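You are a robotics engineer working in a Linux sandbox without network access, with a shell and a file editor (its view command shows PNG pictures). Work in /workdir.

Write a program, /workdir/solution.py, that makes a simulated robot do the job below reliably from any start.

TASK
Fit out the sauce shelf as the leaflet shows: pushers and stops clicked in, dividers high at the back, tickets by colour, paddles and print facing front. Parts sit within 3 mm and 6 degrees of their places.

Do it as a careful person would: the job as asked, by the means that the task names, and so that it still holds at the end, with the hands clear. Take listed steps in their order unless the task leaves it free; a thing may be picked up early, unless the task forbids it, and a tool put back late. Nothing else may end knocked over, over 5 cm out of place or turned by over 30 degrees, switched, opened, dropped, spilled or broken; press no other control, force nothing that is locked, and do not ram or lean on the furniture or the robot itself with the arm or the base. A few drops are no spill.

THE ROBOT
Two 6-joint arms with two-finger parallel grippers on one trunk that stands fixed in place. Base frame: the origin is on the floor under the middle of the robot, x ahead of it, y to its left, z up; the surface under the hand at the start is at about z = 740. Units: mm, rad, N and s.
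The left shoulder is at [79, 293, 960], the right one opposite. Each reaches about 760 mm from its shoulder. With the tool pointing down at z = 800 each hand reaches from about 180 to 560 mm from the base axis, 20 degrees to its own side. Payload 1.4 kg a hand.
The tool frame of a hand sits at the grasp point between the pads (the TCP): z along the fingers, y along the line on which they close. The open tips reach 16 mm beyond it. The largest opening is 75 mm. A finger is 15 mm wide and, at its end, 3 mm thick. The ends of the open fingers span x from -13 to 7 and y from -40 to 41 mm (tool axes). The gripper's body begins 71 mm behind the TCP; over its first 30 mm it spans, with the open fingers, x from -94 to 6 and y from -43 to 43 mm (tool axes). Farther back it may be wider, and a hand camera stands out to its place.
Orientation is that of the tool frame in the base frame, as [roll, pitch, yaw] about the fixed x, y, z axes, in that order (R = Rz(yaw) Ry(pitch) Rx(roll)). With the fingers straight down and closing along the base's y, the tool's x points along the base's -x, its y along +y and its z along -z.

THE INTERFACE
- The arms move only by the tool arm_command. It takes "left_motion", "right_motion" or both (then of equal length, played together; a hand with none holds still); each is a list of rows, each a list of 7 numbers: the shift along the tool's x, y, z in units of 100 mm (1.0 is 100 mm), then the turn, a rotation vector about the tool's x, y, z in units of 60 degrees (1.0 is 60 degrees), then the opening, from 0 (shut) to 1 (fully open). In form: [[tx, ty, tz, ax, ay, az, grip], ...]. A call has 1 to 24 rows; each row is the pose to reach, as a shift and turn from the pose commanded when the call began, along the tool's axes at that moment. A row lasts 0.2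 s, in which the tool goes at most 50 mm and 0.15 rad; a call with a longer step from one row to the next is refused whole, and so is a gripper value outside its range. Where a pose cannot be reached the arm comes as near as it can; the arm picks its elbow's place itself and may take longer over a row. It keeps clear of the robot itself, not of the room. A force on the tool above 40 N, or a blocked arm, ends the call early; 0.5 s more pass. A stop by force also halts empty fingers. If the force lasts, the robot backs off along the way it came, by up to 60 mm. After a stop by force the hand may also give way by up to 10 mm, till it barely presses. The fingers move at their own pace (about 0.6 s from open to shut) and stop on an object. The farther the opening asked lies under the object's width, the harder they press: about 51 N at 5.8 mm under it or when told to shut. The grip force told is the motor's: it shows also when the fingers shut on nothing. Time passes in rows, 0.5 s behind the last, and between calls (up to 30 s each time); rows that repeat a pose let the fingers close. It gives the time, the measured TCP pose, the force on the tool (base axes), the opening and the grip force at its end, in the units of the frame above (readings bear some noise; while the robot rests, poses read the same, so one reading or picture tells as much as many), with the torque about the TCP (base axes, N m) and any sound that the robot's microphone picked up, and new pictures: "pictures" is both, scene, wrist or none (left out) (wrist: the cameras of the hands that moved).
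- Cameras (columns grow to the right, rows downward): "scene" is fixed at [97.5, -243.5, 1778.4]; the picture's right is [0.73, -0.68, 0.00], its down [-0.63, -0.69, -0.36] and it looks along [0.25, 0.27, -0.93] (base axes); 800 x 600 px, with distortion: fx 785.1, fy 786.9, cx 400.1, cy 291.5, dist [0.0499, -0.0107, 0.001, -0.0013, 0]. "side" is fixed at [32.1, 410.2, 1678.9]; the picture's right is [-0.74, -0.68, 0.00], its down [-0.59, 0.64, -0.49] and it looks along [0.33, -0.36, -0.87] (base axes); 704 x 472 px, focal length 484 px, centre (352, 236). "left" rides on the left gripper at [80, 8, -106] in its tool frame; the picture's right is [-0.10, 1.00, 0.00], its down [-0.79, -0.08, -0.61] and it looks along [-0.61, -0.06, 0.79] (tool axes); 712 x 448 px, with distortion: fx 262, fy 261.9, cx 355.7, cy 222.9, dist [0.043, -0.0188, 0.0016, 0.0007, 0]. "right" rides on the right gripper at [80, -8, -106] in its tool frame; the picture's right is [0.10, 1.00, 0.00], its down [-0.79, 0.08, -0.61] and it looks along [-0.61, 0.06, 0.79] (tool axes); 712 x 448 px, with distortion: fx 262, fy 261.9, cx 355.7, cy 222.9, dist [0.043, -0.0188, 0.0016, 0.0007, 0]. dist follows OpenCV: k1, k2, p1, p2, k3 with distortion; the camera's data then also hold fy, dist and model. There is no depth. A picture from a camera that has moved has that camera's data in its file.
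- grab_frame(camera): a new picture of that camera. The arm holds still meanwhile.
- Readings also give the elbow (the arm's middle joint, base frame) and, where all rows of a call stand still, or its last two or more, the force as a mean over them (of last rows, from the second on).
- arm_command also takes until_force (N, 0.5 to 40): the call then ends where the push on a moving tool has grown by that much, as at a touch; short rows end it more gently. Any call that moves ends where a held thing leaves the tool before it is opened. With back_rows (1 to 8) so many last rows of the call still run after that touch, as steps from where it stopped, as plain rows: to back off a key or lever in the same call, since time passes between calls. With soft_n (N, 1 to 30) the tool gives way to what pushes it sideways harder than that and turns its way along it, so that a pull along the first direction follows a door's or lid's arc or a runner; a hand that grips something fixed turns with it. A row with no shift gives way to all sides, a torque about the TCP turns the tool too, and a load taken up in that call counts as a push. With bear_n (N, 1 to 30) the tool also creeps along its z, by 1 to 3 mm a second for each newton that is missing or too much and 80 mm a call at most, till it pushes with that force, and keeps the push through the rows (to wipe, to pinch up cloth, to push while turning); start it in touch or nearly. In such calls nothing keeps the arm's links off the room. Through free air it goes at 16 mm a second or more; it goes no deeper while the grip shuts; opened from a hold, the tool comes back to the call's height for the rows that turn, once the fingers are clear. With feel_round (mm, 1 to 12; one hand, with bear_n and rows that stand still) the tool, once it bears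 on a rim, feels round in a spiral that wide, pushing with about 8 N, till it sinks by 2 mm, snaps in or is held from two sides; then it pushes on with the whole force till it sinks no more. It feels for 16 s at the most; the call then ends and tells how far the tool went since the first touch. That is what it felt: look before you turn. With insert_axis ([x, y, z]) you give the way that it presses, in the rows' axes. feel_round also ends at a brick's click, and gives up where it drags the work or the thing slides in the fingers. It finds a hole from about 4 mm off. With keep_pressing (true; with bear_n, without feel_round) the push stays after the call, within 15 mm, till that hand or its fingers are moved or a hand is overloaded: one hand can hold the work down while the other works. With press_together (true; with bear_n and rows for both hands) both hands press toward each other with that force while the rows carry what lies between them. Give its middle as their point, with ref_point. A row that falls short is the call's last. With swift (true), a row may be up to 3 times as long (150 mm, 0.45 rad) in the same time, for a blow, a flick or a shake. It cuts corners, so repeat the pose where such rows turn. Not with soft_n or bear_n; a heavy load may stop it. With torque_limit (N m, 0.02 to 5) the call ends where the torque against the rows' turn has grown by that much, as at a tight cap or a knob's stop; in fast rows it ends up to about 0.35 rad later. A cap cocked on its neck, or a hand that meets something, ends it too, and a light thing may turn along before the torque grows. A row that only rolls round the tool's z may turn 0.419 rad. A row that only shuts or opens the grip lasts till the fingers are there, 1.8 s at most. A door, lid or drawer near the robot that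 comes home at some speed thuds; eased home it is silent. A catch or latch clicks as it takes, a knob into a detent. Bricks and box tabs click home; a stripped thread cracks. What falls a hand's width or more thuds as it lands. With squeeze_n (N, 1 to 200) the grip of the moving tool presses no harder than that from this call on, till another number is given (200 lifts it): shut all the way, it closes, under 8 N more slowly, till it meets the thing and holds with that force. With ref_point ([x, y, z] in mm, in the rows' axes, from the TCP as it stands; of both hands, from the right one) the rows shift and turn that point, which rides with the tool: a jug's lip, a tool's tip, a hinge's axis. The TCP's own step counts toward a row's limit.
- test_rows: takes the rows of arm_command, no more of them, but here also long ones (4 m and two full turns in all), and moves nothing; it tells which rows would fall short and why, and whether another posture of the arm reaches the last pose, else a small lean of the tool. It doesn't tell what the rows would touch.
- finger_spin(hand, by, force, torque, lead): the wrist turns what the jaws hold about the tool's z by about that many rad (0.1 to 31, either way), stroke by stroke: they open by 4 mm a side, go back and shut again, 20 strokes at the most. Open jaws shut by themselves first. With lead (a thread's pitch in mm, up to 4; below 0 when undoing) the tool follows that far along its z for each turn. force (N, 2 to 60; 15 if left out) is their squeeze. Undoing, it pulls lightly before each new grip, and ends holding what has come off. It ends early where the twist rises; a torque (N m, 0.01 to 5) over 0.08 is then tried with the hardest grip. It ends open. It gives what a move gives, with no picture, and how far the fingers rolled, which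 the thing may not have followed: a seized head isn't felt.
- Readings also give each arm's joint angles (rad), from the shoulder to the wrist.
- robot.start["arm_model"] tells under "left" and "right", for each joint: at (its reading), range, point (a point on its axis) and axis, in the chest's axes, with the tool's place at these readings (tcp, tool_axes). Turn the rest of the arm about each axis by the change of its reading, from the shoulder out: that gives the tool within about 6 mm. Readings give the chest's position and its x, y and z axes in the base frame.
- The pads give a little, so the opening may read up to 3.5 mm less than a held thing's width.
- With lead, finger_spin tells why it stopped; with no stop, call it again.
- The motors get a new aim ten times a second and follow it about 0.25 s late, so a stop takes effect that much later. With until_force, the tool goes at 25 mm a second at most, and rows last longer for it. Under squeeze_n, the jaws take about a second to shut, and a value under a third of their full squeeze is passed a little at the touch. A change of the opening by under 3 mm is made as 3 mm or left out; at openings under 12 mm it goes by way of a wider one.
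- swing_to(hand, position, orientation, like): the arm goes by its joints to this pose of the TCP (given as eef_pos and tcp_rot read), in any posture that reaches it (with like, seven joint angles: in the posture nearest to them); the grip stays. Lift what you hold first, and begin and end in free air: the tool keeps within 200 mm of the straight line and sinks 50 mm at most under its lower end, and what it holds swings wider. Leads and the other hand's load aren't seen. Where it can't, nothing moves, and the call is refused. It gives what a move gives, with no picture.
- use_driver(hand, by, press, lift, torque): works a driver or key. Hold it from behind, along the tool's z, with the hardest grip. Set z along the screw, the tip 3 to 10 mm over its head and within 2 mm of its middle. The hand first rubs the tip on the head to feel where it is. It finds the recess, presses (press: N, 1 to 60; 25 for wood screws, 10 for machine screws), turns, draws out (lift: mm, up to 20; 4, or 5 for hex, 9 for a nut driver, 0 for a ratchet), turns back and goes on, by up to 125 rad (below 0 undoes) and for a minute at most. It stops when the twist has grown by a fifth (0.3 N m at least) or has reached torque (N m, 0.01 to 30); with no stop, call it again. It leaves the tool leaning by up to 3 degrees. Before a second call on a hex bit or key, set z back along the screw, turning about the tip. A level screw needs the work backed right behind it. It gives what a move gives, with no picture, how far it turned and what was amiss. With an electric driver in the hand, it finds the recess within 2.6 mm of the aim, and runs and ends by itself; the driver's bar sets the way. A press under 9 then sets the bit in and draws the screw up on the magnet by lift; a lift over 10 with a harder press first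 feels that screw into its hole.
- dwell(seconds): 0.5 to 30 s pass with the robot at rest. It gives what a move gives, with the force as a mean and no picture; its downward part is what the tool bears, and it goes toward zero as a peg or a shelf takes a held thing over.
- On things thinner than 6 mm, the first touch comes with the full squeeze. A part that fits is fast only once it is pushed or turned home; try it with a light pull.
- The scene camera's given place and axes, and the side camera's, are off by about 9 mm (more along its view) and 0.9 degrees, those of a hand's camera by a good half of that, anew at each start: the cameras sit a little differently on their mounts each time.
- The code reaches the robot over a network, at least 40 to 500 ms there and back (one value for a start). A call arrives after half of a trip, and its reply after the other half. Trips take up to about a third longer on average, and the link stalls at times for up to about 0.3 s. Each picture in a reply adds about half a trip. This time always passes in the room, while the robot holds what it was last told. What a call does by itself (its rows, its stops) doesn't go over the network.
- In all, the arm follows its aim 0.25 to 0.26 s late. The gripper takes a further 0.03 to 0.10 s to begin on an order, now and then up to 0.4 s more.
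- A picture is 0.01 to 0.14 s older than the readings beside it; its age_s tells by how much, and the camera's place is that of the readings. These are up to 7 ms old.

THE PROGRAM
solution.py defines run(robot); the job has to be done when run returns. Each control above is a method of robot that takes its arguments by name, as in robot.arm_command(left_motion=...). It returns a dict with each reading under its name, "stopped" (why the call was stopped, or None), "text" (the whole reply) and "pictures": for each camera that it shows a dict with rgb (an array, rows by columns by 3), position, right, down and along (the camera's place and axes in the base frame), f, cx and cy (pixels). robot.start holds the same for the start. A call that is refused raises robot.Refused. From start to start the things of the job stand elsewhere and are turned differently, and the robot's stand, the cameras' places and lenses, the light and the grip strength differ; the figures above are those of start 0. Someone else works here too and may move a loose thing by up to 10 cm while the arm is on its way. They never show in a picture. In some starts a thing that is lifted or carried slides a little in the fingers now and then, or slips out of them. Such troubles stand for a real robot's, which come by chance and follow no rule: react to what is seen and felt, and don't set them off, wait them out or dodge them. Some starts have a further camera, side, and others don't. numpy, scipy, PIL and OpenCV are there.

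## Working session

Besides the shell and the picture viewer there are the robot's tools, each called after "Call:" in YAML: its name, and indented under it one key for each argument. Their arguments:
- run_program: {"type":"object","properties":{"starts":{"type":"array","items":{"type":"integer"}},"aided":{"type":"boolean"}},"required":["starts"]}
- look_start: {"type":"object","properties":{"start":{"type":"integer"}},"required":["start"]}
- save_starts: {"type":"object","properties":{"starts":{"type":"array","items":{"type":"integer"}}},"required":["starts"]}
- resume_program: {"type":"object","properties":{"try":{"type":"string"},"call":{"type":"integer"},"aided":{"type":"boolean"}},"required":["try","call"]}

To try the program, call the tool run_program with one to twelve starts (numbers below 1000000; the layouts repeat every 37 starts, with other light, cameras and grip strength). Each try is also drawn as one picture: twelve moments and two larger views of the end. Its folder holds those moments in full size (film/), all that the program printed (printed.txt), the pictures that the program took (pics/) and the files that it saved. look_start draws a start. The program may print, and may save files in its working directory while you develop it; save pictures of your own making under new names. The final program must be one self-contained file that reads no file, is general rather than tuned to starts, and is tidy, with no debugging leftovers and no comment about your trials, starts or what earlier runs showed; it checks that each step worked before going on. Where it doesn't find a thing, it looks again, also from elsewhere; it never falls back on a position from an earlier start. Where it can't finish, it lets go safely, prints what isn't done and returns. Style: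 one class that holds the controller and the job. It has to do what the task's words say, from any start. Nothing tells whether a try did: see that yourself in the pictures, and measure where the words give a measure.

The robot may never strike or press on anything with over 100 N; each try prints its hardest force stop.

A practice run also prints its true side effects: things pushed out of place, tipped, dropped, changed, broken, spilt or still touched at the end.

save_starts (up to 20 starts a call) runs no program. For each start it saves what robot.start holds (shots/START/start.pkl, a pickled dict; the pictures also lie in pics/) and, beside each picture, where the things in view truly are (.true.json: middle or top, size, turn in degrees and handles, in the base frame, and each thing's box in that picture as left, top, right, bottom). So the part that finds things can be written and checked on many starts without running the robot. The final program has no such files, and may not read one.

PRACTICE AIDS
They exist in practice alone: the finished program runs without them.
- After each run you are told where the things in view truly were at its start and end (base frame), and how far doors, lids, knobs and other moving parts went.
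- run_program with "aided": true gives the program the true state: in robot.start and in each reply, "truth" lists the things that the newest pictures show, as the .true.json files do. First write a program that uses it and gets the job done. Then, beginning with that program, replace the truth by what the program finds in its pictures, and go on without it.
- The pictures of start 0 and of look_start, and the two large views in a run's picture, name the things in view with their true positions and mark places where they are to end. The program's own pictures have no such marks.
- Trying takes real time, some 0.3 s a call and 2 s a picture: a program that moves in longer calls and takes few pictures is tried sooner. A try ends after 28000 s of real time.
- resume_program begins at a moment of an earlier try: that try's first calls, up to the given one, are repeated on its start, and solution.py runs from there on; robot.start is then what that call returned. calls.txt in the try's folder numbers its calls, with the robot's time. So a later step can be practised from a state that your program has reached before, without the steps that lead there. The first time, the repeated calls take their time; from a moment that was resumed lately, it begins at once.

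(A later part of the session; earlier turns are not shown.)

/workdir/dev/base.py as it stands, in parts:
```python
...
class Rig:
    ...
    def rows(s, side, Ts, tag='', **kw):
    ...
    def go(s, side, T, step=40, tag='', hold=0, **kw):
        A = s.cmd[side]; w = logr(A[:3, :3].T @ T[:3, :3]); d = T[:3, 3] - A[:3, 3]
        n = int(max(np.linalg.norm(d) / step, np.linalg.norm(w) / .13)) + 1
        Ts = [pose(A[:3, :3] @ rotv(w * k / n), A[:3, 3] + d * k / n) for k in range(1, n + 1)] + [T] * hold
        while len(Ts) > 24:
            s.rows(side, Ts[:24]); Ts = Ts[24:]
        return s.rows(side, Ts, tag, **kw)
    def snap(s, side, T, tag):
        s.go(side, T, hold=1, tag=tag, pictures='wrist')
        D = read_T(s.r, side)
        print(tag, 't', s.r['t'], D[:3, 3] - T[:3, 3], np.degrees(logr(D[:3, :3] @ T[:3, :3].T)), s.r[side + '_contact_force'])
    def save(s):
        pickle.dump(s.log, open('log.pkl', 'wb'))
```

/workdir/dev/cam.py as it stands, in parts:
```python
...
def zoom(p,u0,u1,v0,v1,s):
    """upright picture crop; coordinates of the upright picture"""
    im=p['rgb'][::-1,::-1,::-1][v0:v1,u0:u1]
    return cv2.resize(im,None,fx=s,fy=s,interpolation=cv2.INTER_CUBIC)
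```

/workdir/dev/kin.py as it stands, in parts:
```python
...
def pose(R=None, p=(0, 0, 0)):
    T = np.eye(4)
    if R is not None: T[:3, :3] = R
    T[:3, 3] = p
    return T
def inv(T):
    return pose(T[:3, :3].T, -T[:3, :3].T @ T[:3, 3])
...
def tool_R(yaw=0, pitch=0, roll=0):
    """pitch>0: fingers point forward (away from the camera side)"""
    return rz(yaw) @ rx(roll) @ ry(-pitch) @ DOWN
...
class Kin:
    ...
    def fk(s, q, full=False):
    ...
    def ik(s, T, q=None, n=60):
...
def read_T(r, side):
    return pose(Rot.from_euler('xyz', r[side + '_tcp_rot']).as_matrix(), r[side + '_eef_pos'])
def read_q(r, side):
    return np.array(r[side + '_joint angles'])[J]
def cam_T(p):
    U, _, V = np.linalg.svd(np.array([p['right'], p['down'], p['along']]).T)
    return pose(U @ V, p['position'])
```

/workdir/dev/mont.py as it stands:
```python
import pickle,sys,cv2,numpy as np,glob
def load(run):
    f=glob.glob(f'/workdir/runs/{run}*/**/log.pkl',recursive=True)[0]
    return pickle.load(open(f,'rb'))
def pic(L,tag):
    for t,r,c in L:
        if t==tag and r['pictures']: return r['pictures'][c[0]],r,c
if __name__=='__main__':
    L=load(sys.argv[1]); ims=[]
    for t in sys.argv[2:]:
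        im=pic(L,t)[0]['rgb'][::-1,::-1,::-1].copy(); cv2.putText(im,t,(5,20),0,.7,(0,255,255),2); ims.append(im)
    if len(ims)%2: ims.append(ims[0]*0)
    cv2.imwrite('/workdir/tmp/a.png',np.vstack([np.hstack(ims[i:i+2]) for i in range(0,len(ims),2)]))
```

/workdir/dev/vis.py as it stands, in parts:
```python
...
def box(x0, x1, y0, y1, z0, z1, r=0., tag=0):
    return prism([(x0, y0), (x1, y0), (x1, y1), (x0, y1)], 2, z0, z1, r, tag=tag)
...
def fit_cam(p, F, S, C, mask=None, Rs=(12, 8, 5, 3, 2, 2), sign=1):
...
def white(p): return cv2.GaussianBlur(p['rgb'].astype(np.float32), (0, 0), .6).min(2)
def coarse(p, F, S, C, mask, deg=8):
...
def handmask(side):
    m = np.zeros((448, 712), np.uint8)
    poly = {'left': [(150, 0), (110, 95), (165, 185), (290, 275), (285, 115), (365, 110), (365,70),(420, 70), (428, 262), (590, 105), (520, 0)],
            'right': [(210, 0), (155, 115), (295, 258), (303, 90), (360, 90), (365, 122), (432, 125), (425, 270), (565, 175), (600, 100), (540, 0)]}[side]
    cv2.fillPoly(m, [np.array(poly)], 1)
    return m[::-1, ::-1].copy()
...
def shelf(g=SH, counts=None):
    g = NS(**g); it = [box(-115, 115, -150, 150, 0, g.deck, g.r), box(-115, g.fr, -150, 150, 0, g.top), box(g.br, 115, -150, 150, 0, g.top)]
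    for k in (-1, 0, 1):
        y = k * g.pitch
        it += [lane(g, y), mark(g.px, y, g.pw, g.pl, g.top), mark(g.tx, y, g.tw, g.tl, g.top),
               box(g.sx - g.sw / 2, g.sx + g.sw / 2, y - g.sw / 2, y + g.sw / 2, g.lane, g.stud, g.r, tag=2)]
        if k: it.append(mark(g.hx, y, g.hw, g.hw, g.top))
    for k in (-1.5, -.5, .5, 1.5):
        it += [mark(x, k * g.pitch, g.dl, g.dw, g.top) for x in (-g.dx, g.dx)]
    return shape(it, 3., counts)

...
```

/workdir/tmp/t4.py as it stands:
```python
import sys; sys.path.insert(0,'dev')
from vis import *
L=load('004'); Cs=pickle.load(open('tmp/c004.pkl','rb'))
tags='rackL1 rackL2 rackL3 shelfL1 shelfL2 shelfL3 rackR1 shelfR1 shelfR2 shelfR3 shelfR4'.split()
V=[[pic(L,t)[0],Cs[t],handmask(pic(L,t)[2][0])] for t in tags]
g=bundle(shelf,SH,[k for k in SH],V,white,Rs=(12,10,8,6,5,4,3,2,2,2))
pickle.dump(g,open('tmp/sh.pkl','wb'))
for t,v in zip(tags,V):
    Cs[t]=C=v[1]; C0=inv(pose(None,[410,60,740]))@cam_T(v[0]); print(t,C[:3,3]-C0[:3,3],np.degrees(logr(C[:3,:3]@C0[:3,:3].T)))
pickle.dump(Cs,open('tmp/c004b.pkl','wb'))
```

```bash
cd /workdir && python3 - <<'E'
s=open('dev/vis.py').read()
import re
s=re.sub(r"SH = dict\(.*\)\n","SH = dict(top=20., top2=20., deck=8., lane=12., lr=1.1, stud=21.4, sr=1.5, sx=48., sw=13.4, pitch=88., lw=40.3, dx=93., dl=20.8, dw=5.8, hx=101., hw=10.8, px=-79., pl=60.8, pw=5.8, tx=-106., tl=56.8, tw=5.8, fr=-70., br=78., r=1.2)\n",s)
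s=s.replace("box(g.br, 115, -150, 150, 0, g.top)","box(g.br, 115, -150, 150, 4, g.top2)").replace("box(-115, g.fr, -150, 150, 0, g.top)","box(-115, g.fr, -150, 150, 4, g.top)").replace("g.hw, g.hw, g.top)","g.hw, g.hw, g.top2)").replace("g.dl, g.dw, g.top)","g.dl, g.dw, g.top if x<0 else g.top2)").replace("g.lane, g.stud, g.r,","g.lane-g.sr, g.stud, g.sr,")
open('dev/vis.py','w').write(s)
E
python3 tmp/t4.py | sed -n 3p
cat > tmp/t5.py <<'E'
import sys; sys.path.insert(0,'dev')
from vis import *
L=load('005'); S=shelf(); W=pose(None,[410,60,740]); K=Kin(L[0][1],'right'); D=None; rows=[]
for t,r,c in L[1:]:
    if c[0]!='right' or not t: continue
    Tm=read_T(r,'right'); Tv=None
    if r['pictures']:
        p=r['pictures']['right']; C0=inv(W)@cam_T(p)
        if D is None: C,q,sd=coarse(p,white(p),S,C0,handmask('right')); D=C@inv(C0)
        C,q,sd=fit_cam(p,white(p),S,D@C0,handmask('right'),(6,4,3,2,2))
        X=inv(cam_T(p))@Tm if t=='s' else X
        Tv=W@inv(D)@C@X
    rows.append((t,c[1],Tm,Tv,read_q(r,'right'),K.ik(c[1],read_q(r,'right'))[0],K.ik(Tm,read_q(r,'right'))[0],r['right_contact_force'],r['t']))
pickle.dump(rows,open('tmp/r5.pkl','wb'))
E
python3 tmp/t5.py; python3 -c "import matplotlib; print(matplotlib.__version__)"
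```

```text
top=13.07(0.08), top2=13.05(0.09), deck=0.65(0.13), lane=5.10(0.06), lr=1.76(0.11), stud=12.83(0.10), sr=-3.56(0.14), sx=48.34(0.05), sw=11.28(0.07), pitch=88.06(0.02), lw=40.90(0.05), dx=92.96(0.03), dl=20.96(0.05), dw=5.94(0.03), hx=101.11(0.05), hw=10.94(0.07), px=-78.90(0.02), pl=61.00(0.06), pw=5.95(0.03), tx=-105.89(0.02), tl=56.99(0.07), tw=5.97(0.03), fr=-69.93(0.05), br=78.76(0.09), r=0.36(0.10)Traceback (most recent call last):
  File "<string>", line 1, in <module>
    import matplotlib; print(matplotlib.__version__)
    ^^^^^^^^^^^^^^^^^
ModuleNotFoundError: No module named 'matplotlib'
```

```bash
cd /workdir && sed -i "s/\[k for k in SH\]/[k for k in SH if k not in ('top','sr')]/" tmp/t4.py && python3 tmp/t4.py | sed -n 3p; cat > tmp/t6.py <<'E'
import sys; sys.path.insert(0,'dev')
from vis import *
R=pickle.load(open('tmp/r5.pkl','rb')); p0=R[0][1][:3,3]
np.set_printoptions(precision=1)
for t,c,Tm,Tv,q,qc,qm,f,tt in R:
    if Tv is None and t!='dwell': continue
    print(t,c[:3,3]-p0,'m',Tm[:3,3]-p0,'v-m',(Tv-Tm)[:3,3] if Tv is not None else '','dq',np.round((qm-qc)*1e3).astype(int),np.round(f).astype(int))
E
python3 tmp/t6.py | tr -s ' '
```

```text
top2=20.04(0.04), deck=7.93(0.05), lane=11.85(0.04), lr=1.16(0.08), stud=21.70(0.07), sx=48.22(0.06), sw=13.57(0.07), pitch=87.95(0.01), lw=40.53(0.05), dx=92.87(0.03), dl=20.80(0.05), dw=5.80(0.03), hx=100.97(0.05), hw=10.72(0.07), px=-78.84(0.02), pl=60.80(0.06), pw=5.83(0.03), tx=-105.81(0.02), tl=56.82(0.06), tw=5.86(0.03), fr=-69.81(0.05), br=78.40(0.08), r=1.03(0.07)
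s [0. 0. 0.] m [-0.8 -0.3 1.4] v-m [-0. 0. 0.] dq [ -2 -10 11 -7 -8 -1] [-4 -8 0]
step0 [2. 0. 0.] m [0.9 1.1 2.3] v-m [-0. 0.7 -0.1] dq [ 1 -8 3 0 -6 4] [-3 -4 0]
step0 [4. 0. 0.] m [1.9 1.3 2.5] v-m [-0.3 1.4 -0.2] dq [ 3 -10 5 0 -5 8] [-3 -3 0]
step0 [6. 0. 0.] m [3.1 1.7 3.4] v-m [-0.9 1.8 -0.3] dq [ 5 -14 9 -1 -5 7] [-3 -2 0]
step0 [8. 0. 0.] m [4.6 0.5 2.8] v-m [-0.9 1.6 -0.1] dq [ 5 -14 11 1 -4 7] [-3 -3 0]
step0 [10. 0. 0.] m [7.6 1.6 3.2] v-m [-1.1 1.4 -0.3] dq [ 5 -12 7 0 -1 9] [-4 -5 1]
step0 [8. 0. 0.] m [7.2 1.8 3.6] v-m [-0.7 1.2 -0.7] dq [ 3 -9 1 1 -3 6] [-3 -3 0]
step0 [6. 0. 0.] m [6. 2.9 3.4] v-m [ 0.5 0.1 -0.5] dq [ 2 -6 -4 0 -5 1] [-2 -3 0]
step0 [4. 0. 0.] m [5.9 2.9 3.4] v-m [ 0.6 0.1 -0.5] dq [ -1 -2 -10 1 -6 -2] [1 0 1]
step0 [2. 0. 0.] m [4.1 2.4 2.4] v-m [ 1.2 -0.3 -0.7] dq [ -2 2 -13 4 -6 -3] [0 0 0]
step0 [0. 0. 0.] m [1.7 1. 0. ] v-m [ 0.7 0.1 -0.5] dq [ -4 6 -11 4 -9 -5] [2 2 2]
step0 [-2. 0. 0.] m [-1.2 1.3 -1.5] v-m [ 0.6 -0. -0.6] dq [ -3 10 -13 6 -9 -4] [1 2 0]
step0 [-4. 0. 0.] m [-4.3 -0.2 -3.9] v-m [ 0.8 0. -0.6] dq [ -3 14 -9 7 -10 -4] [1 0 0]
step0 [-6. 0. 0.] m [-5.9 -0.7 -5.1] v-m [ 0.5 0.1 -0.6] dq [ -4 17 -10 6 -10 -6] [ 3 2 -1]
step0 [-8. 0. 0.] m [-9.1 -1.4 -6.3] v-m [ 0.5 0.1 -0.5] dq [ -4 18 -7 7 -11 -6] [3 3 0]
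step0 [-10. 0. 0.] m [-10.7 0.1 -4.8] v-m [ 0.9 -0.1 -0.6] dq [ -2 16 -10 7 -10 -3] [ 5 5 -1]
step0 [-8. 0. 0.] m [-10.3 -0.2 -5.1] v-m [ 0.5 0.3 -0.3] dq [ 1 14 -5 7 -8 1] [ 2 2 -1]
step0 [-6. 0. 0.] m [-8.6 -1.5 -5.1] v-m [-1.2 1.6 -0.3] dq [ 0 10 1 6 -7 3] [ 1 2 -1]
step0 [-4. 0. 0.] m [-8.4 -1.6 -5.2] v-m [-1.4 1.6 -0.2] dq [ 3 7 7 4 -6 6] [ 0 0 -1]
step0 [-2. 0. 0.] m [-7.1 -0.7 -3.9] v-m [-1.3 1.8 -0.1] dq [ 6 3 8 5 -5 10] [-3 -3 -1]
step0 [0. 0. 0.] m [-4.4 -0.4 -2.2] v-m [-1.3 1.6 -0.3] dq [ 5 -1 8 3 -5 8] [-2 -1 -1]
step1 [0. 2. 0.] m [-3.7 0.9 -1. ] v-m [-1. 1.6 -0.1] dq [ 3 -6 13 -1 -5 6] [-2 -3 -1]
step1 [0. 4. 0.] m [-1.6 4.5 2.5] v-m [-0.4 1.3 -0.1] dq [ 1 -11 7 -1 -6 4] [-2 -4 -1]
step1 [0. 6. 0.] m [-0.8 6.4 2.8] v-m [-0.1 0.9 -0.1] dq [ -1 -13 10 -7 -7 1] [-3 -4 0]
step1 [0. 8. 0.] m [-0.8 7.9 3.4] v-m [ 0.6 0.3 -0.1] dq [ -1 -14 10 -4 -7 -1] [-3 -4 0]
step1 [ 0. 10. 0.] m [0.2 9.7 3.2] v-m [ 0.7 -0. -0.1] dq [ -4 -12 7 -4 -10 -4] [-1 -4 0]
step1 [0. 8. 0.] m [0.5 9.4 3.3] v-m [ 0.4 0.3 -0.2] dq [-2 -7 -1 0 -8 -2] [-1 -2 2]
step1 [0. 6. 0.] m [0.9 8.7 3.1] v-m [-0.1 0.8 -0.2] dq [ 0 0 -13 8 -7 2] [1 1 1]
step1 [0. 4. 0.] m [0.5 6.9 2. ] v-m [-0.7 1.3 -0.5] dq [ 1 3 -15 9 -7 2] [1 2 1]
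step1 [0. 2. 0.] m [-1. 4.4 -0.4] v-m [-1.1 1.5 -0.6] dq [ 3 8 -15 13 -6 4] [ 2 3 -1]
step1 [0. 0. 0.] m [-2.4 1.8 -3.3] v-m [-1.4 1.6 -0.7] dq [ 4 15 -14 15 -5 7] [2 4 1]
step1 [ 0. -2. 0.] m [-3.3 -1.7 -6. ] v-m [-1.4 1.7 -0.8] dq [ 5 18 -9 13 -3 9] [ 2 4 -1]
step1 [ 0. -4. 0.] m [-3.3 -2.5 -5.1] v-m [-1.1 1.7 -0.8] dq [ 7 19 -14 16 0 11] [ 2 4 -1]
step1 [ 0. -6. 0.] m [-3. -5.5 -5.8] v-m [-1.1 1.5 -0.6] dq [ 5 18 -8 10 -2 7] [ 1 2 -1]
step1 [ 0. -8. 0.] m [-2.2 -7.2 -5. ] v-m [-1.3 1.6 -0.8] dq [ 5 19 -15 16 1 7] [ 2 4 -1]
step1 [ 0. -10. 0.] m [-1.9 -9.3 -5.6] v-m [-1. 1.5 -0.8] dq [ 4 21 -15 15 1 9] [ 3 6 -1]
step1 [ 0. -8. 0.] m [-2.1 -9.1 -5.8] v-m [-0.8 1.3 -0.6] dq [ 2 16 -5 8 0 4] [2 3 0]
step1 [ 0. -6. 0.] m [-2.5 -8.7 -5.8] v-m [-0.4 0.9 -0.6] dq [ 0 10 5 2 -2 1] [-1 -1 -1]
step1 [ 0. -4. 0.] m [-1.2 -6.3 -3.5] v-m [-0. 0.5 -0.8] dq [-2 3 8 -3 -2 -2] [ 0 -1 -2]
step1 [ 0. -2. 0.] m [-0.6 -4.5 -2.1] v-m [ 0.5 0.1 -0.6] dq [-4 -1 9 -4 -4 -5] [-1 -3 -1]
step1 [0. 0. 0.] m [ 0.2 -1.7 0.8] v-m [ 0.9 0.1 -0.4] dq [-4 -7 8 -4 -5 -6] [-2 -3 -1]
step2 [0. 0. 2.] m [ 0.4 -1.5 2.3] v-m [ 0.9 0. -0.5] dq [-4 -3 3 0 -5 -5] [-2 -4 -1]
step2 [0. 0. 4.] m [-0.1 -2. 2.2] v-m [ 1. -0. -0.5] dq [-4 -1 8 -6 -5 -6] [ 0 -2 -1]
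step2 [0. 0. 6.] m [ 0.1 -1.7 3.5] v-m [ 0.9 -0.2 -0.6] dq [-3 3 5 -4 -3 -5] [-2 -2 -2]
step2 [0. 0. 8.] m [-1.3 -2.2 3.2] v-m [ 1.3 -0.3 -0.5] dq [-2 7 7 -4 -3 -3] [-1 -4 -1]
step2 [ 0. 0. 10.] m [-2. -2.9 3.3] v-m [ 0.8 -0.1 -0.6] dq [-2 10 10 -5 -3 -3] [-1 -4 -2]
step2 [0. 0. 8.] m [-1.8 -3.1 3.3] v-m [ 0.6 0.1 -0.6] dq [-2 6 7 1 -4 -4] [ 0 0 -1]
step2 [0. 0. 6.] m [-2. -2.9 3.3] v-m [ 0.8 -0.1 -0.6] dq [-2 3 3 9 -3 -3] [ 0 1 -1]
step2 [0. 0. 4.] m [-1.1 -2.3 3.5] v-m [ 0.5 0.1 -0.6] dq [-3 1 -2 12 -5 -4] [0 0 1]
step2 [0. 0. 2.] m [-0.4 -1.6 3.5] v-m [ 0.4 0.2 -0.4] dq [-3 -2 -5 14 -3 -3] [0 0 0]
step2 [0. 0. 0.] m [ 0.2 -0.4 3.8] v-m [ 0.8 0.2 -0.3] dq [-2 -6 -8 15 -4 -3] [0 0 1]
step2 [ 0. 0. -2.] m [0.7 0.5 3.4] v-m [ 0.8 -0. -0.3] dq [ -2 -10 -7 11 -4 -3] [1 0 1]
step2 [ 0. 0. -4.] m [0.9 0.5 2.8] v-m [ 0.7 0.2 -0.3] dq [ -2 -13 -8 14 -4 -3] [1 0 1]
step2 [ 0. 0. -6.] m [1.1 0.8 1.4] v-m [ 0.5 0.3 -0.2] dq [ -2 -13 -9 15 -4 -2] [2 3 2]
step2 [ 0. 0. -8.] m [1.4 1.4 0.3] v-m [0.5 0.1 0. ] dq [ -2 -15 -10 15 -4 -2] [0 0 2]
step2 [ 0. 0. -10.] m [ 1.5 1.7 -2.1] v-m [0.6 0.2 0.1] dq [ -2 -13 -11 14 -4 -2] [2 4 1]
step2 [ 0. 0. -8.] m [ 1.4 1.3 -2.5] v-m [ 0.4 0.2 -0.2] dq [ -2 -10 -5 5 -4 -3] [ 0 -1 2]
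step2 [ 0. 0. -6.] m [ 1.6 1.1 -2.4] v-m [ 0.1 0.4 -0.3] dq [-3 -7 -2 -1 -4 -3] [0 0 0]
step2 [ 0. 0. -4.] m [ 0.8 1.1 -2.4] v-m [ 0.7 0.1 -0.4] dq [-1 -4 0 -4 -5 -3] [-1 0 1]
step2 [ 0. 0. -2.] m [ 0.2 -0.1 -2.5] v-m [ 0.4 0.2 -0.6] dq [-2 -1 3 -5 -4 -3] [-1 -1 -1]
step2 [0. 0. 0.] m [-0.7 -0.9 -2.9] v-m [ 0.6 0.1 -0.5] dq [-2 4 5 -6 -5 -3] [ 0 -1 -1]
dith0 [0. 0. 0.] m [-1.2 -1.8 -1.4] v-m [ 0.5 0.1 -0.7] dq [-2 3 -2 10 -5 -3] [0 0 0]
dith0 [0. 0. 0.] m [-3.3 -4.7 -2.9] v-m [ 0.5 0.2 -0.4] dq [-2 -3 13 6 -4 -3] [-1 -4 -1]
dith0 [0. 0. 0.] m [-0.5 -1.6 -8.1] v-m [-0. 0.3 -1.3] dq [-3 23 -8 4 -4 -6] [ 3 3 -2]
dith0 [0. 0. 0.] m [-2. 2.2 3.7] v-m [-0.9 1.9 0.3] dq [ 5 -13 7 -3 -3 6] [-4 -5 1]
dith0 [0. 0. 0.] m [-0.2 1.2 3. ] v-m [-0.4 1.6 0.5] dq [ 3 -13 13 -14 5 5] [-3 -4 0]
dith0 [0. 0. 0.] m [-1.2 -0.7 2.5] v-m [-0.9 1.5 0.1] dq [ 3 -13 12 -4 6 5] [-3 -4 0]
dith1 [0. 0. 0.] m [-1.2 -1.3 -4.4] v-m [-0.6 1.1 -0.6] dq [ 1 10 0 2 3 1] [0 2 0]
dith1 [0. 0. 0.] m [-0.3 0.3 -2.7] v-m [-0.5 0.8 -0.5] dq [ 1 10 -7 4 -1 -2] [ 1 2 -1]
dith1 [0. 0. 0.] m [-0.3 -0.4 -5.3] v-m [-0.6 1. -0.8] dq [-1 14 -3 -2 -2 -3] [ 2 2 -1]
dith1 [0. 0. 0.] m [-0.7 -1.2 1.1] v-m [ 0.5 0.4 -0.2] dq [ 0 -8 9 -3 0 -1] [-1 -2 0]
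dith1 [0. 0. 0.] m [-1.1 -0.5 1.4] v-m [-0.5 1.1 -0.2] dq [ 1 -5 2 5 -1 3] [-1 -1 1]
dith1 [0. 0. 0.] m [0.3 0. 1.4] v-m [-0.2 1.1 -0.3] dq [ 0 -3 0 1 1 -1] [-1 0 1]
dith2 [0. 0. 0.] m [-1.1 -2.1 -1.9] v-m [-0.3 0.9 -0.8] dq [ 0 1 6 1 1 -2] [1 2 0]
dith2 [0. 0. 0.] m [-1.2 -0.7 -1.6] v-m [-0. 0.6 -0.5] dq [ 0 1 4 -1 -4 -2] [0 1 0]
dith2 [0. 0. 0.] m [-1.9 -1.7 -3.5] v-m [-0.1 0.7 -0.4] dq [ 2 3 9 -4 2 1] [-1 -2 -1]
dith2 [0. 0. 0.] m [ 0.1 -0.6 0. ] v-m [-0. 0.7 -0.5] dq [-1 -1 2 -1 1 -2] [ 0 -1 0]
dith2 [0. 0. 0.] m [-1.2 -1.7 -3.5] v-m [-0.6 1.3 -0.7] dq [-1 4 7 -5 -3 -2] [0 0 0]
dith2 [0. 0. 0.] m [-0.3 -1. -1.7] v-m [-0.3 0.7 -0.3] dq [-1 1 5 -4 0 0] [ 0 0 -1]
dith3 [0. 0. 0.] m [ 0.3 0.1 -0.3] v-m [-0.5 1. -0.4] dq [-1 -1 3 -5 -2 -1] [ 0 -1 0]
dith3 [0. 0. 0.] m [-0.2 0.6 -0.2] v-m [-0.1 0.8 -0.4] dq [ 1 0 1 -3 0 0] [1 0 0]
dith3 [0. 0. 0.] m [ 0.8 -0.6 1.6] v-m [-0.6 1. -0.3] dq [-1 -3 -1 2 3 -2] [1 1 0]
dith3 [0. 0. 0.] m [-0.8 -1.4 -0.7] v-m [-0.6 1.1 -0.3] dq [-2 -4 8 -4 -4 -3] [-2 -3 0]
dith3 [0. 0. 0.] m [-1.1 -1.1 -3.8] v-m [-0.5 1. -0.6] dq [ 0 8 1 0 -1 1] [ 0 0 -1]
dith3 [0. 0. 0.] m [-0.7 -0.8 -1.8] v-m [-0.1 0.6 -0.4] dq [-1 2 3 -1 -3 -4] [ 1 2 -1]
dwell [0. 0. 0.] m [-0.7 -0.8 -1.8] v-m dq [-1 2 3 -1 -3 -4] [1 2 0]
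dwell [0. 0. 0.] m [-0.7 -0.8 -1.8] v-m dq [-1 2 3 -1 -3 -4] [1 1 0]
dwell [0. 0. 0.] m [-0.7 -0.8 -1.8] v-m dq [-1 2 3 -1 -3 -4] [1 2 1]
```

```bash
cd /workdir && cat > tmp/t7.py <<'E'
import sys; sys.path.insert(0,'dev')
from vis import *
L=load('005'); K=Kin(L[0][1],'right'); X=[];Y=[]
for t,r,c in L[1:]:
    if c[0]!='right': continue
    qm=K.ik(read_T(r,'right'),read_q(r,'right'))[0]; qc=K.ik(c[1],qm)[0]
    Jm=K.fk(qm,True)[1]; Jm[:3]/=1000
    X.append(qm-qc); Y.append(Jm.T@np.r_[r['right_contact_force'],r['right_ft_torque']])
X=np.array(X);Y=np.array(Y)
for j in range(6):
    a=np.polyfit(X[:,j],Y[:,j],1); print(j,a,np.corrcoef(X[:,j],Y[:,j])[0,1],Y[:,j].min(),Y[:,j].max())
K=Kin(L[0][1],'left')
# header reach, face grasp
for yc in (-90,10,60):
  for gy in (0,80):
    o=[]
    for th in (0,20,40,50,60,70,80,90):
        q=None;best=0
        for x in range(480,700,5):
            q,e=K.ik(pose(tool_R(-90,th),[x,yc+gy,860]),q,100)
            if e<1: best=x
        o.append((th,best))
    print(yc,gy,o)
E
python3 tmp/t7.py
cat > dev/e3.py <<'E'
def run(robot):
    g = Rig(robot)
    P = lambda x, y, z, yaw=0, pitch=0, roll=0: pose(tool_R(yaw, pitch, roll), [x, y, z])
    def show(side):
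        print(g.cmd[side][:3,3], g.r[side+'_eef_pos'], g.r[side+'_contact_force'], g.r[side+'_finger_gap'], [(t['centre'],t['yaw']) for t in g.r.get('truth',[]) if t['name']=='sauce shelf'])
    try:
        # look at the other hand closely
        g.go('right', P(330, -40, 900, 0, 0))
        g.snap('left', P(330, 90, 1020, -90, 10), 'h1')
        g.snap('left', P(300, 100, 1060, -90, 30), 'h2')
        g.go('right', P(330, -60, 900, 90, 0))
        g.snap('left', P(330, 130, 1020, -90, 10), 'h3')
        g.go('right', P(330, -60, 900, -60, 0))
        g.snap('left', P(330, 140, 1060, -90, 25), 'h4')
        g.go('right', P(330, -140, 950, 0, 0, 80))
        g.go('left', P(330, 200, 950, 0, 0, -80), tag='h5', pictures='scene')
        g.go('left', P(280, 440, 960))
        g.go('right', P(330, -100, 900, 0, 0))
        g.grip['right'] = 0
        g.go('right', P(370, 16, 830, 0, 0), hold=3)
        g.go('right', P(370, 16, 778, 0, 0), step=10, pictures='wrist', tag='a'); show('right')
        for x in range(350, 300, -8):
            g.go('right', P(x, 16, 776, 0, 0), step=5, pictures='wrist', tag='b%d'%x); show('right')
        g.go('right', P(350, 16, 778, 0, 0), step=10); show('right')
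        g.go('right', P(370, 16, 830, 0, 0), step=10)
    except Exception as e:
        import traceback; traceback.print_exc(); print(repr(e))
    g.save()
E
cat dev/kin.py dev/base.py dev/e3.py > solution.py
```

```text
0 [25.43 -0.01] 0.22065227645647673 -1.0998181480310953 0.9261501862390473
1 [-13.66   0.17] -0.27451893512356224 -1.0787788535681182 1.4499239906077401
2 [124.96   0.15] 0.8371545396807366 -2.2206142321422204 2.978583203321601
3 [-56.02   0.23] -0.46699391295090903 -1.6423955421384342 1.96406157024294
4 [-0.08 -0.03] -0.0021090128856411767 -0.3694052080440398 0.343771631891026
5 [ 1.51 -0.01] 0.0566040788250892 -0.38506824119029415 0.29534285836715957
-90 0 [(0, 0), (20, 0), (40, 515), (50, 545), (60, 570), (70, 595), (80, 615), (90, 625)]
-90 80 [(0, 0), (20, 500), (40, 550), (50, 575), (60, 595), (70, 615), (80, 635), (90, 650)]
10 0 [(0, 0), (20, 510), (40, 560), (50, 580), (60, 595), (70, 615), (80, 640), (90, 655)]
10 80 [(0, 505), (20, 545), (40, 575), (50, 590), (60, 600), (70, 610), (80, 625), (90, 665)]
60 0 [(0, 490), (20, 535), (40, 570), (50, 585), (60, 600), (70, 615), (80, 635), (90, 660)]
60 80 [(0, 530), (20, 560), (40, 580), (50, 590), (60, 595), (70, 600), (80, 600), (90, 0)]
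```

Call:
run_program:
  starts: [0]
  aided: true

```text
start 0: the program ran to its end; ended at 45 s after 22 calls; force stops 0; side effects: none; picture: runs/006_start0/film.png
truly, at the start (base frame, mm): lane divider middle [400.0, 281.0, 775.0], turned -90.0 degrees; lane divider middle [400.0, 323.0, 775.0], turned -90.0 degrees; lane divider middle [400.0, 365.0, 775.0], turned -90.0 degrees; lane divider middle [400.0, 407.0, 775.0], turned -90.0 degrees; marinara ticket middle [465.0, -283.0, 758.0], turned -90.0 degrees; pesto ticket middle [525.0, -283.0, 758.0], turned -90.0 degrees; alfredo ticket middle [405.0, -283.0, 758.0], turned -90.0 degrees; header sign middle [400.0, 453.0, 800.0], turned 0.0 degrees; pusher middle [302.0, -149.0, 769.0], turned -97.0 degrees; front stop middle [405.0, -187.0, 766.0], turned -90.0 degrees; pusher middle [259.0, -238.0, 769.0], turned -63.0 degrees; front stop middle [465.0, -187.0, 766.0], turned -90.0 degrees; pusher middle [307.0, -332.0, 759.0], turned -147.0 degrees; front stop middle [525.0, -187.0, 766.0], turned -90.0 degrees; sauce shelf middle [410.0, 60.0, 752.0], turned -90.0 degrees; punch carrier middle [445.0, -685.0, 751.0], turned -90.0 degrees
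truly, at the end (base frame, mm): lane divider middle [400.0, 281.0, 775.0], turned -90.0 degrees; lane divider middle [400.0, 323.0, 775.0], turned -90.0 degrees; lane divider middle [400.0, 365.0, 775.0], turned -90.0 degrees; lane divider middle [400.0, 407.0, 775.0], turned -90.0 degrees; marinara ticket middle [465.0, -283.0, 758.0], turned -90.0 degrees; pesto ticket middle [525.0, -283.0, 758.0], turned -90.0 degrees; alfredo ticket middle [405.0, -283.0, 758.0], turned -90.0 degrees; header sign middle [400.0, 453.0, 800.0], turned 0.0 degrees; pusher middle [302.0, -149.0, 769.0], turned -97.0 degrees; front stop middle [405.0, -187.0, 766.0], turned -90.0 degrees; pusher middle [259.0, -238.0, 769.0], turned -63.0 degrees; front stop middle [465.0, -187.0, 766.0], turned -90.0 degrees; pusher middle [307.0, -332.0, 759.0], turned -147.0 degrees; front stop middle [525.0, -187.0, 766.0], turned -90.0 degrees; sauce shelf middle [404.0, 61.0, 752.0], turned -91.0 degrees; sealed dip cup middle [285.0, 598.0, 760.0], turned -90.0 degrees
h1 t 6.0 [  1.   20.3 -15.2] [ 3.38  2.07 12.66] [0.9, 1.2, -1.9]
h2 t 7.4 [ 2.6  5.3 -8.4] [ 1.94  1.08 10.92] [1.9, -1.8, 1.9]
h3 t 11.6 [-16.   -4.8  11.4] [-8.14 -0.2  10.9 ] [-1.1, -0.6, 0.3]
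h4 t 17.8 [-15.6   0.7   8. ] [-6.84  0.01 10.91] [1.5, -0.7, 1.8]
[370.  16. 778.] [372.9, 18.1, 786.3] [-0.8, -0.9, 2.5] 0.0 [([410.0, 60.0, 752.0], -90.0)]
[350.  16. 776.] [348.8, 13.8, 770.3] [6.4, 5.7, -2.4] 0.0 [([410.0, 60.0, 752.0], -90.0)]
[342.  16. 776.] [344.5, 13.6, 770.6] [5.6, 3.2, -0.1] 0.0 [([410.0, 60.0, 752.0], -90.0)]
[334.  16. 776.] [343.5, 13.3, 770.7] [6.5, 3.4, -0.3] 0.0 [([410.0, 60.0, 752.0], -90.0)]
[326.  16. 776.] [342.4, 13.5, 770.7] [8.1, 3.9, -1.9] 0.0 [([410.0, 60.0, 752.0], -90.0)]
[318.  16. 776.] [341.7, 13.1, 770.6] [8.3, 1.6, -0.2] 0.0 [([410.0, 60.0, 752.0], -90.0)]
[310.  16. 776.] [339.6, 13.7, 771.1] [9.1, 2.5, -0.7] 0.0 [([409.0, 60.0, 752.0], -90.0)]
[302.  16. 776.] [333.7, 16.6, 772.9] [8.0, 2.1, 0.2] 0.0 [([404.0, 61.0, 752.0], -91.0)]
[350.  16. 778.] [351.0, 15.6, 781.8] [-7.1, -6.0, 1.2] 0.0 [([404.0, 61.0, 752.0], -91.0)]
```

```bash
cd /workdir && python3 - <<'E'
import sys; sys.path.insert(0,'/workdir/dev')
from cam import *
L=load('006'); g=lambda im:(255*(im/255.)**.55).astype(np.uint8)
a=[zoom(pic(L,t)[0],180,540,100,448,2) for t in ('h1','h2','h3')]
sc=[r['pictures']['scene'] for t,r,c in L if t=='h5'][0]
b=cv2.resize(sc['rgb'][:,:,::-1][100:600,200:717],(720,696))
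cv2.imwrite('/workdir/tmp/a.png',g(np.vstack([np.hstack(a[:2]),np.hstack([a[2],b])])))
E
ls runs/006_start0/film; python3 -c "
import cv2; print(cv2.imread('/workdir/runs/006_start0/film.png').shape)"
```

```text
00_0s.png
01_6s.png
02_6s.png
03_12s.png
04_18s.png
05_25s.png
06_25s.png
07_30s.png
08_36s.png
09_41s.png
10_41s.png
11_45s.png
(1000, 1280, 3)
```

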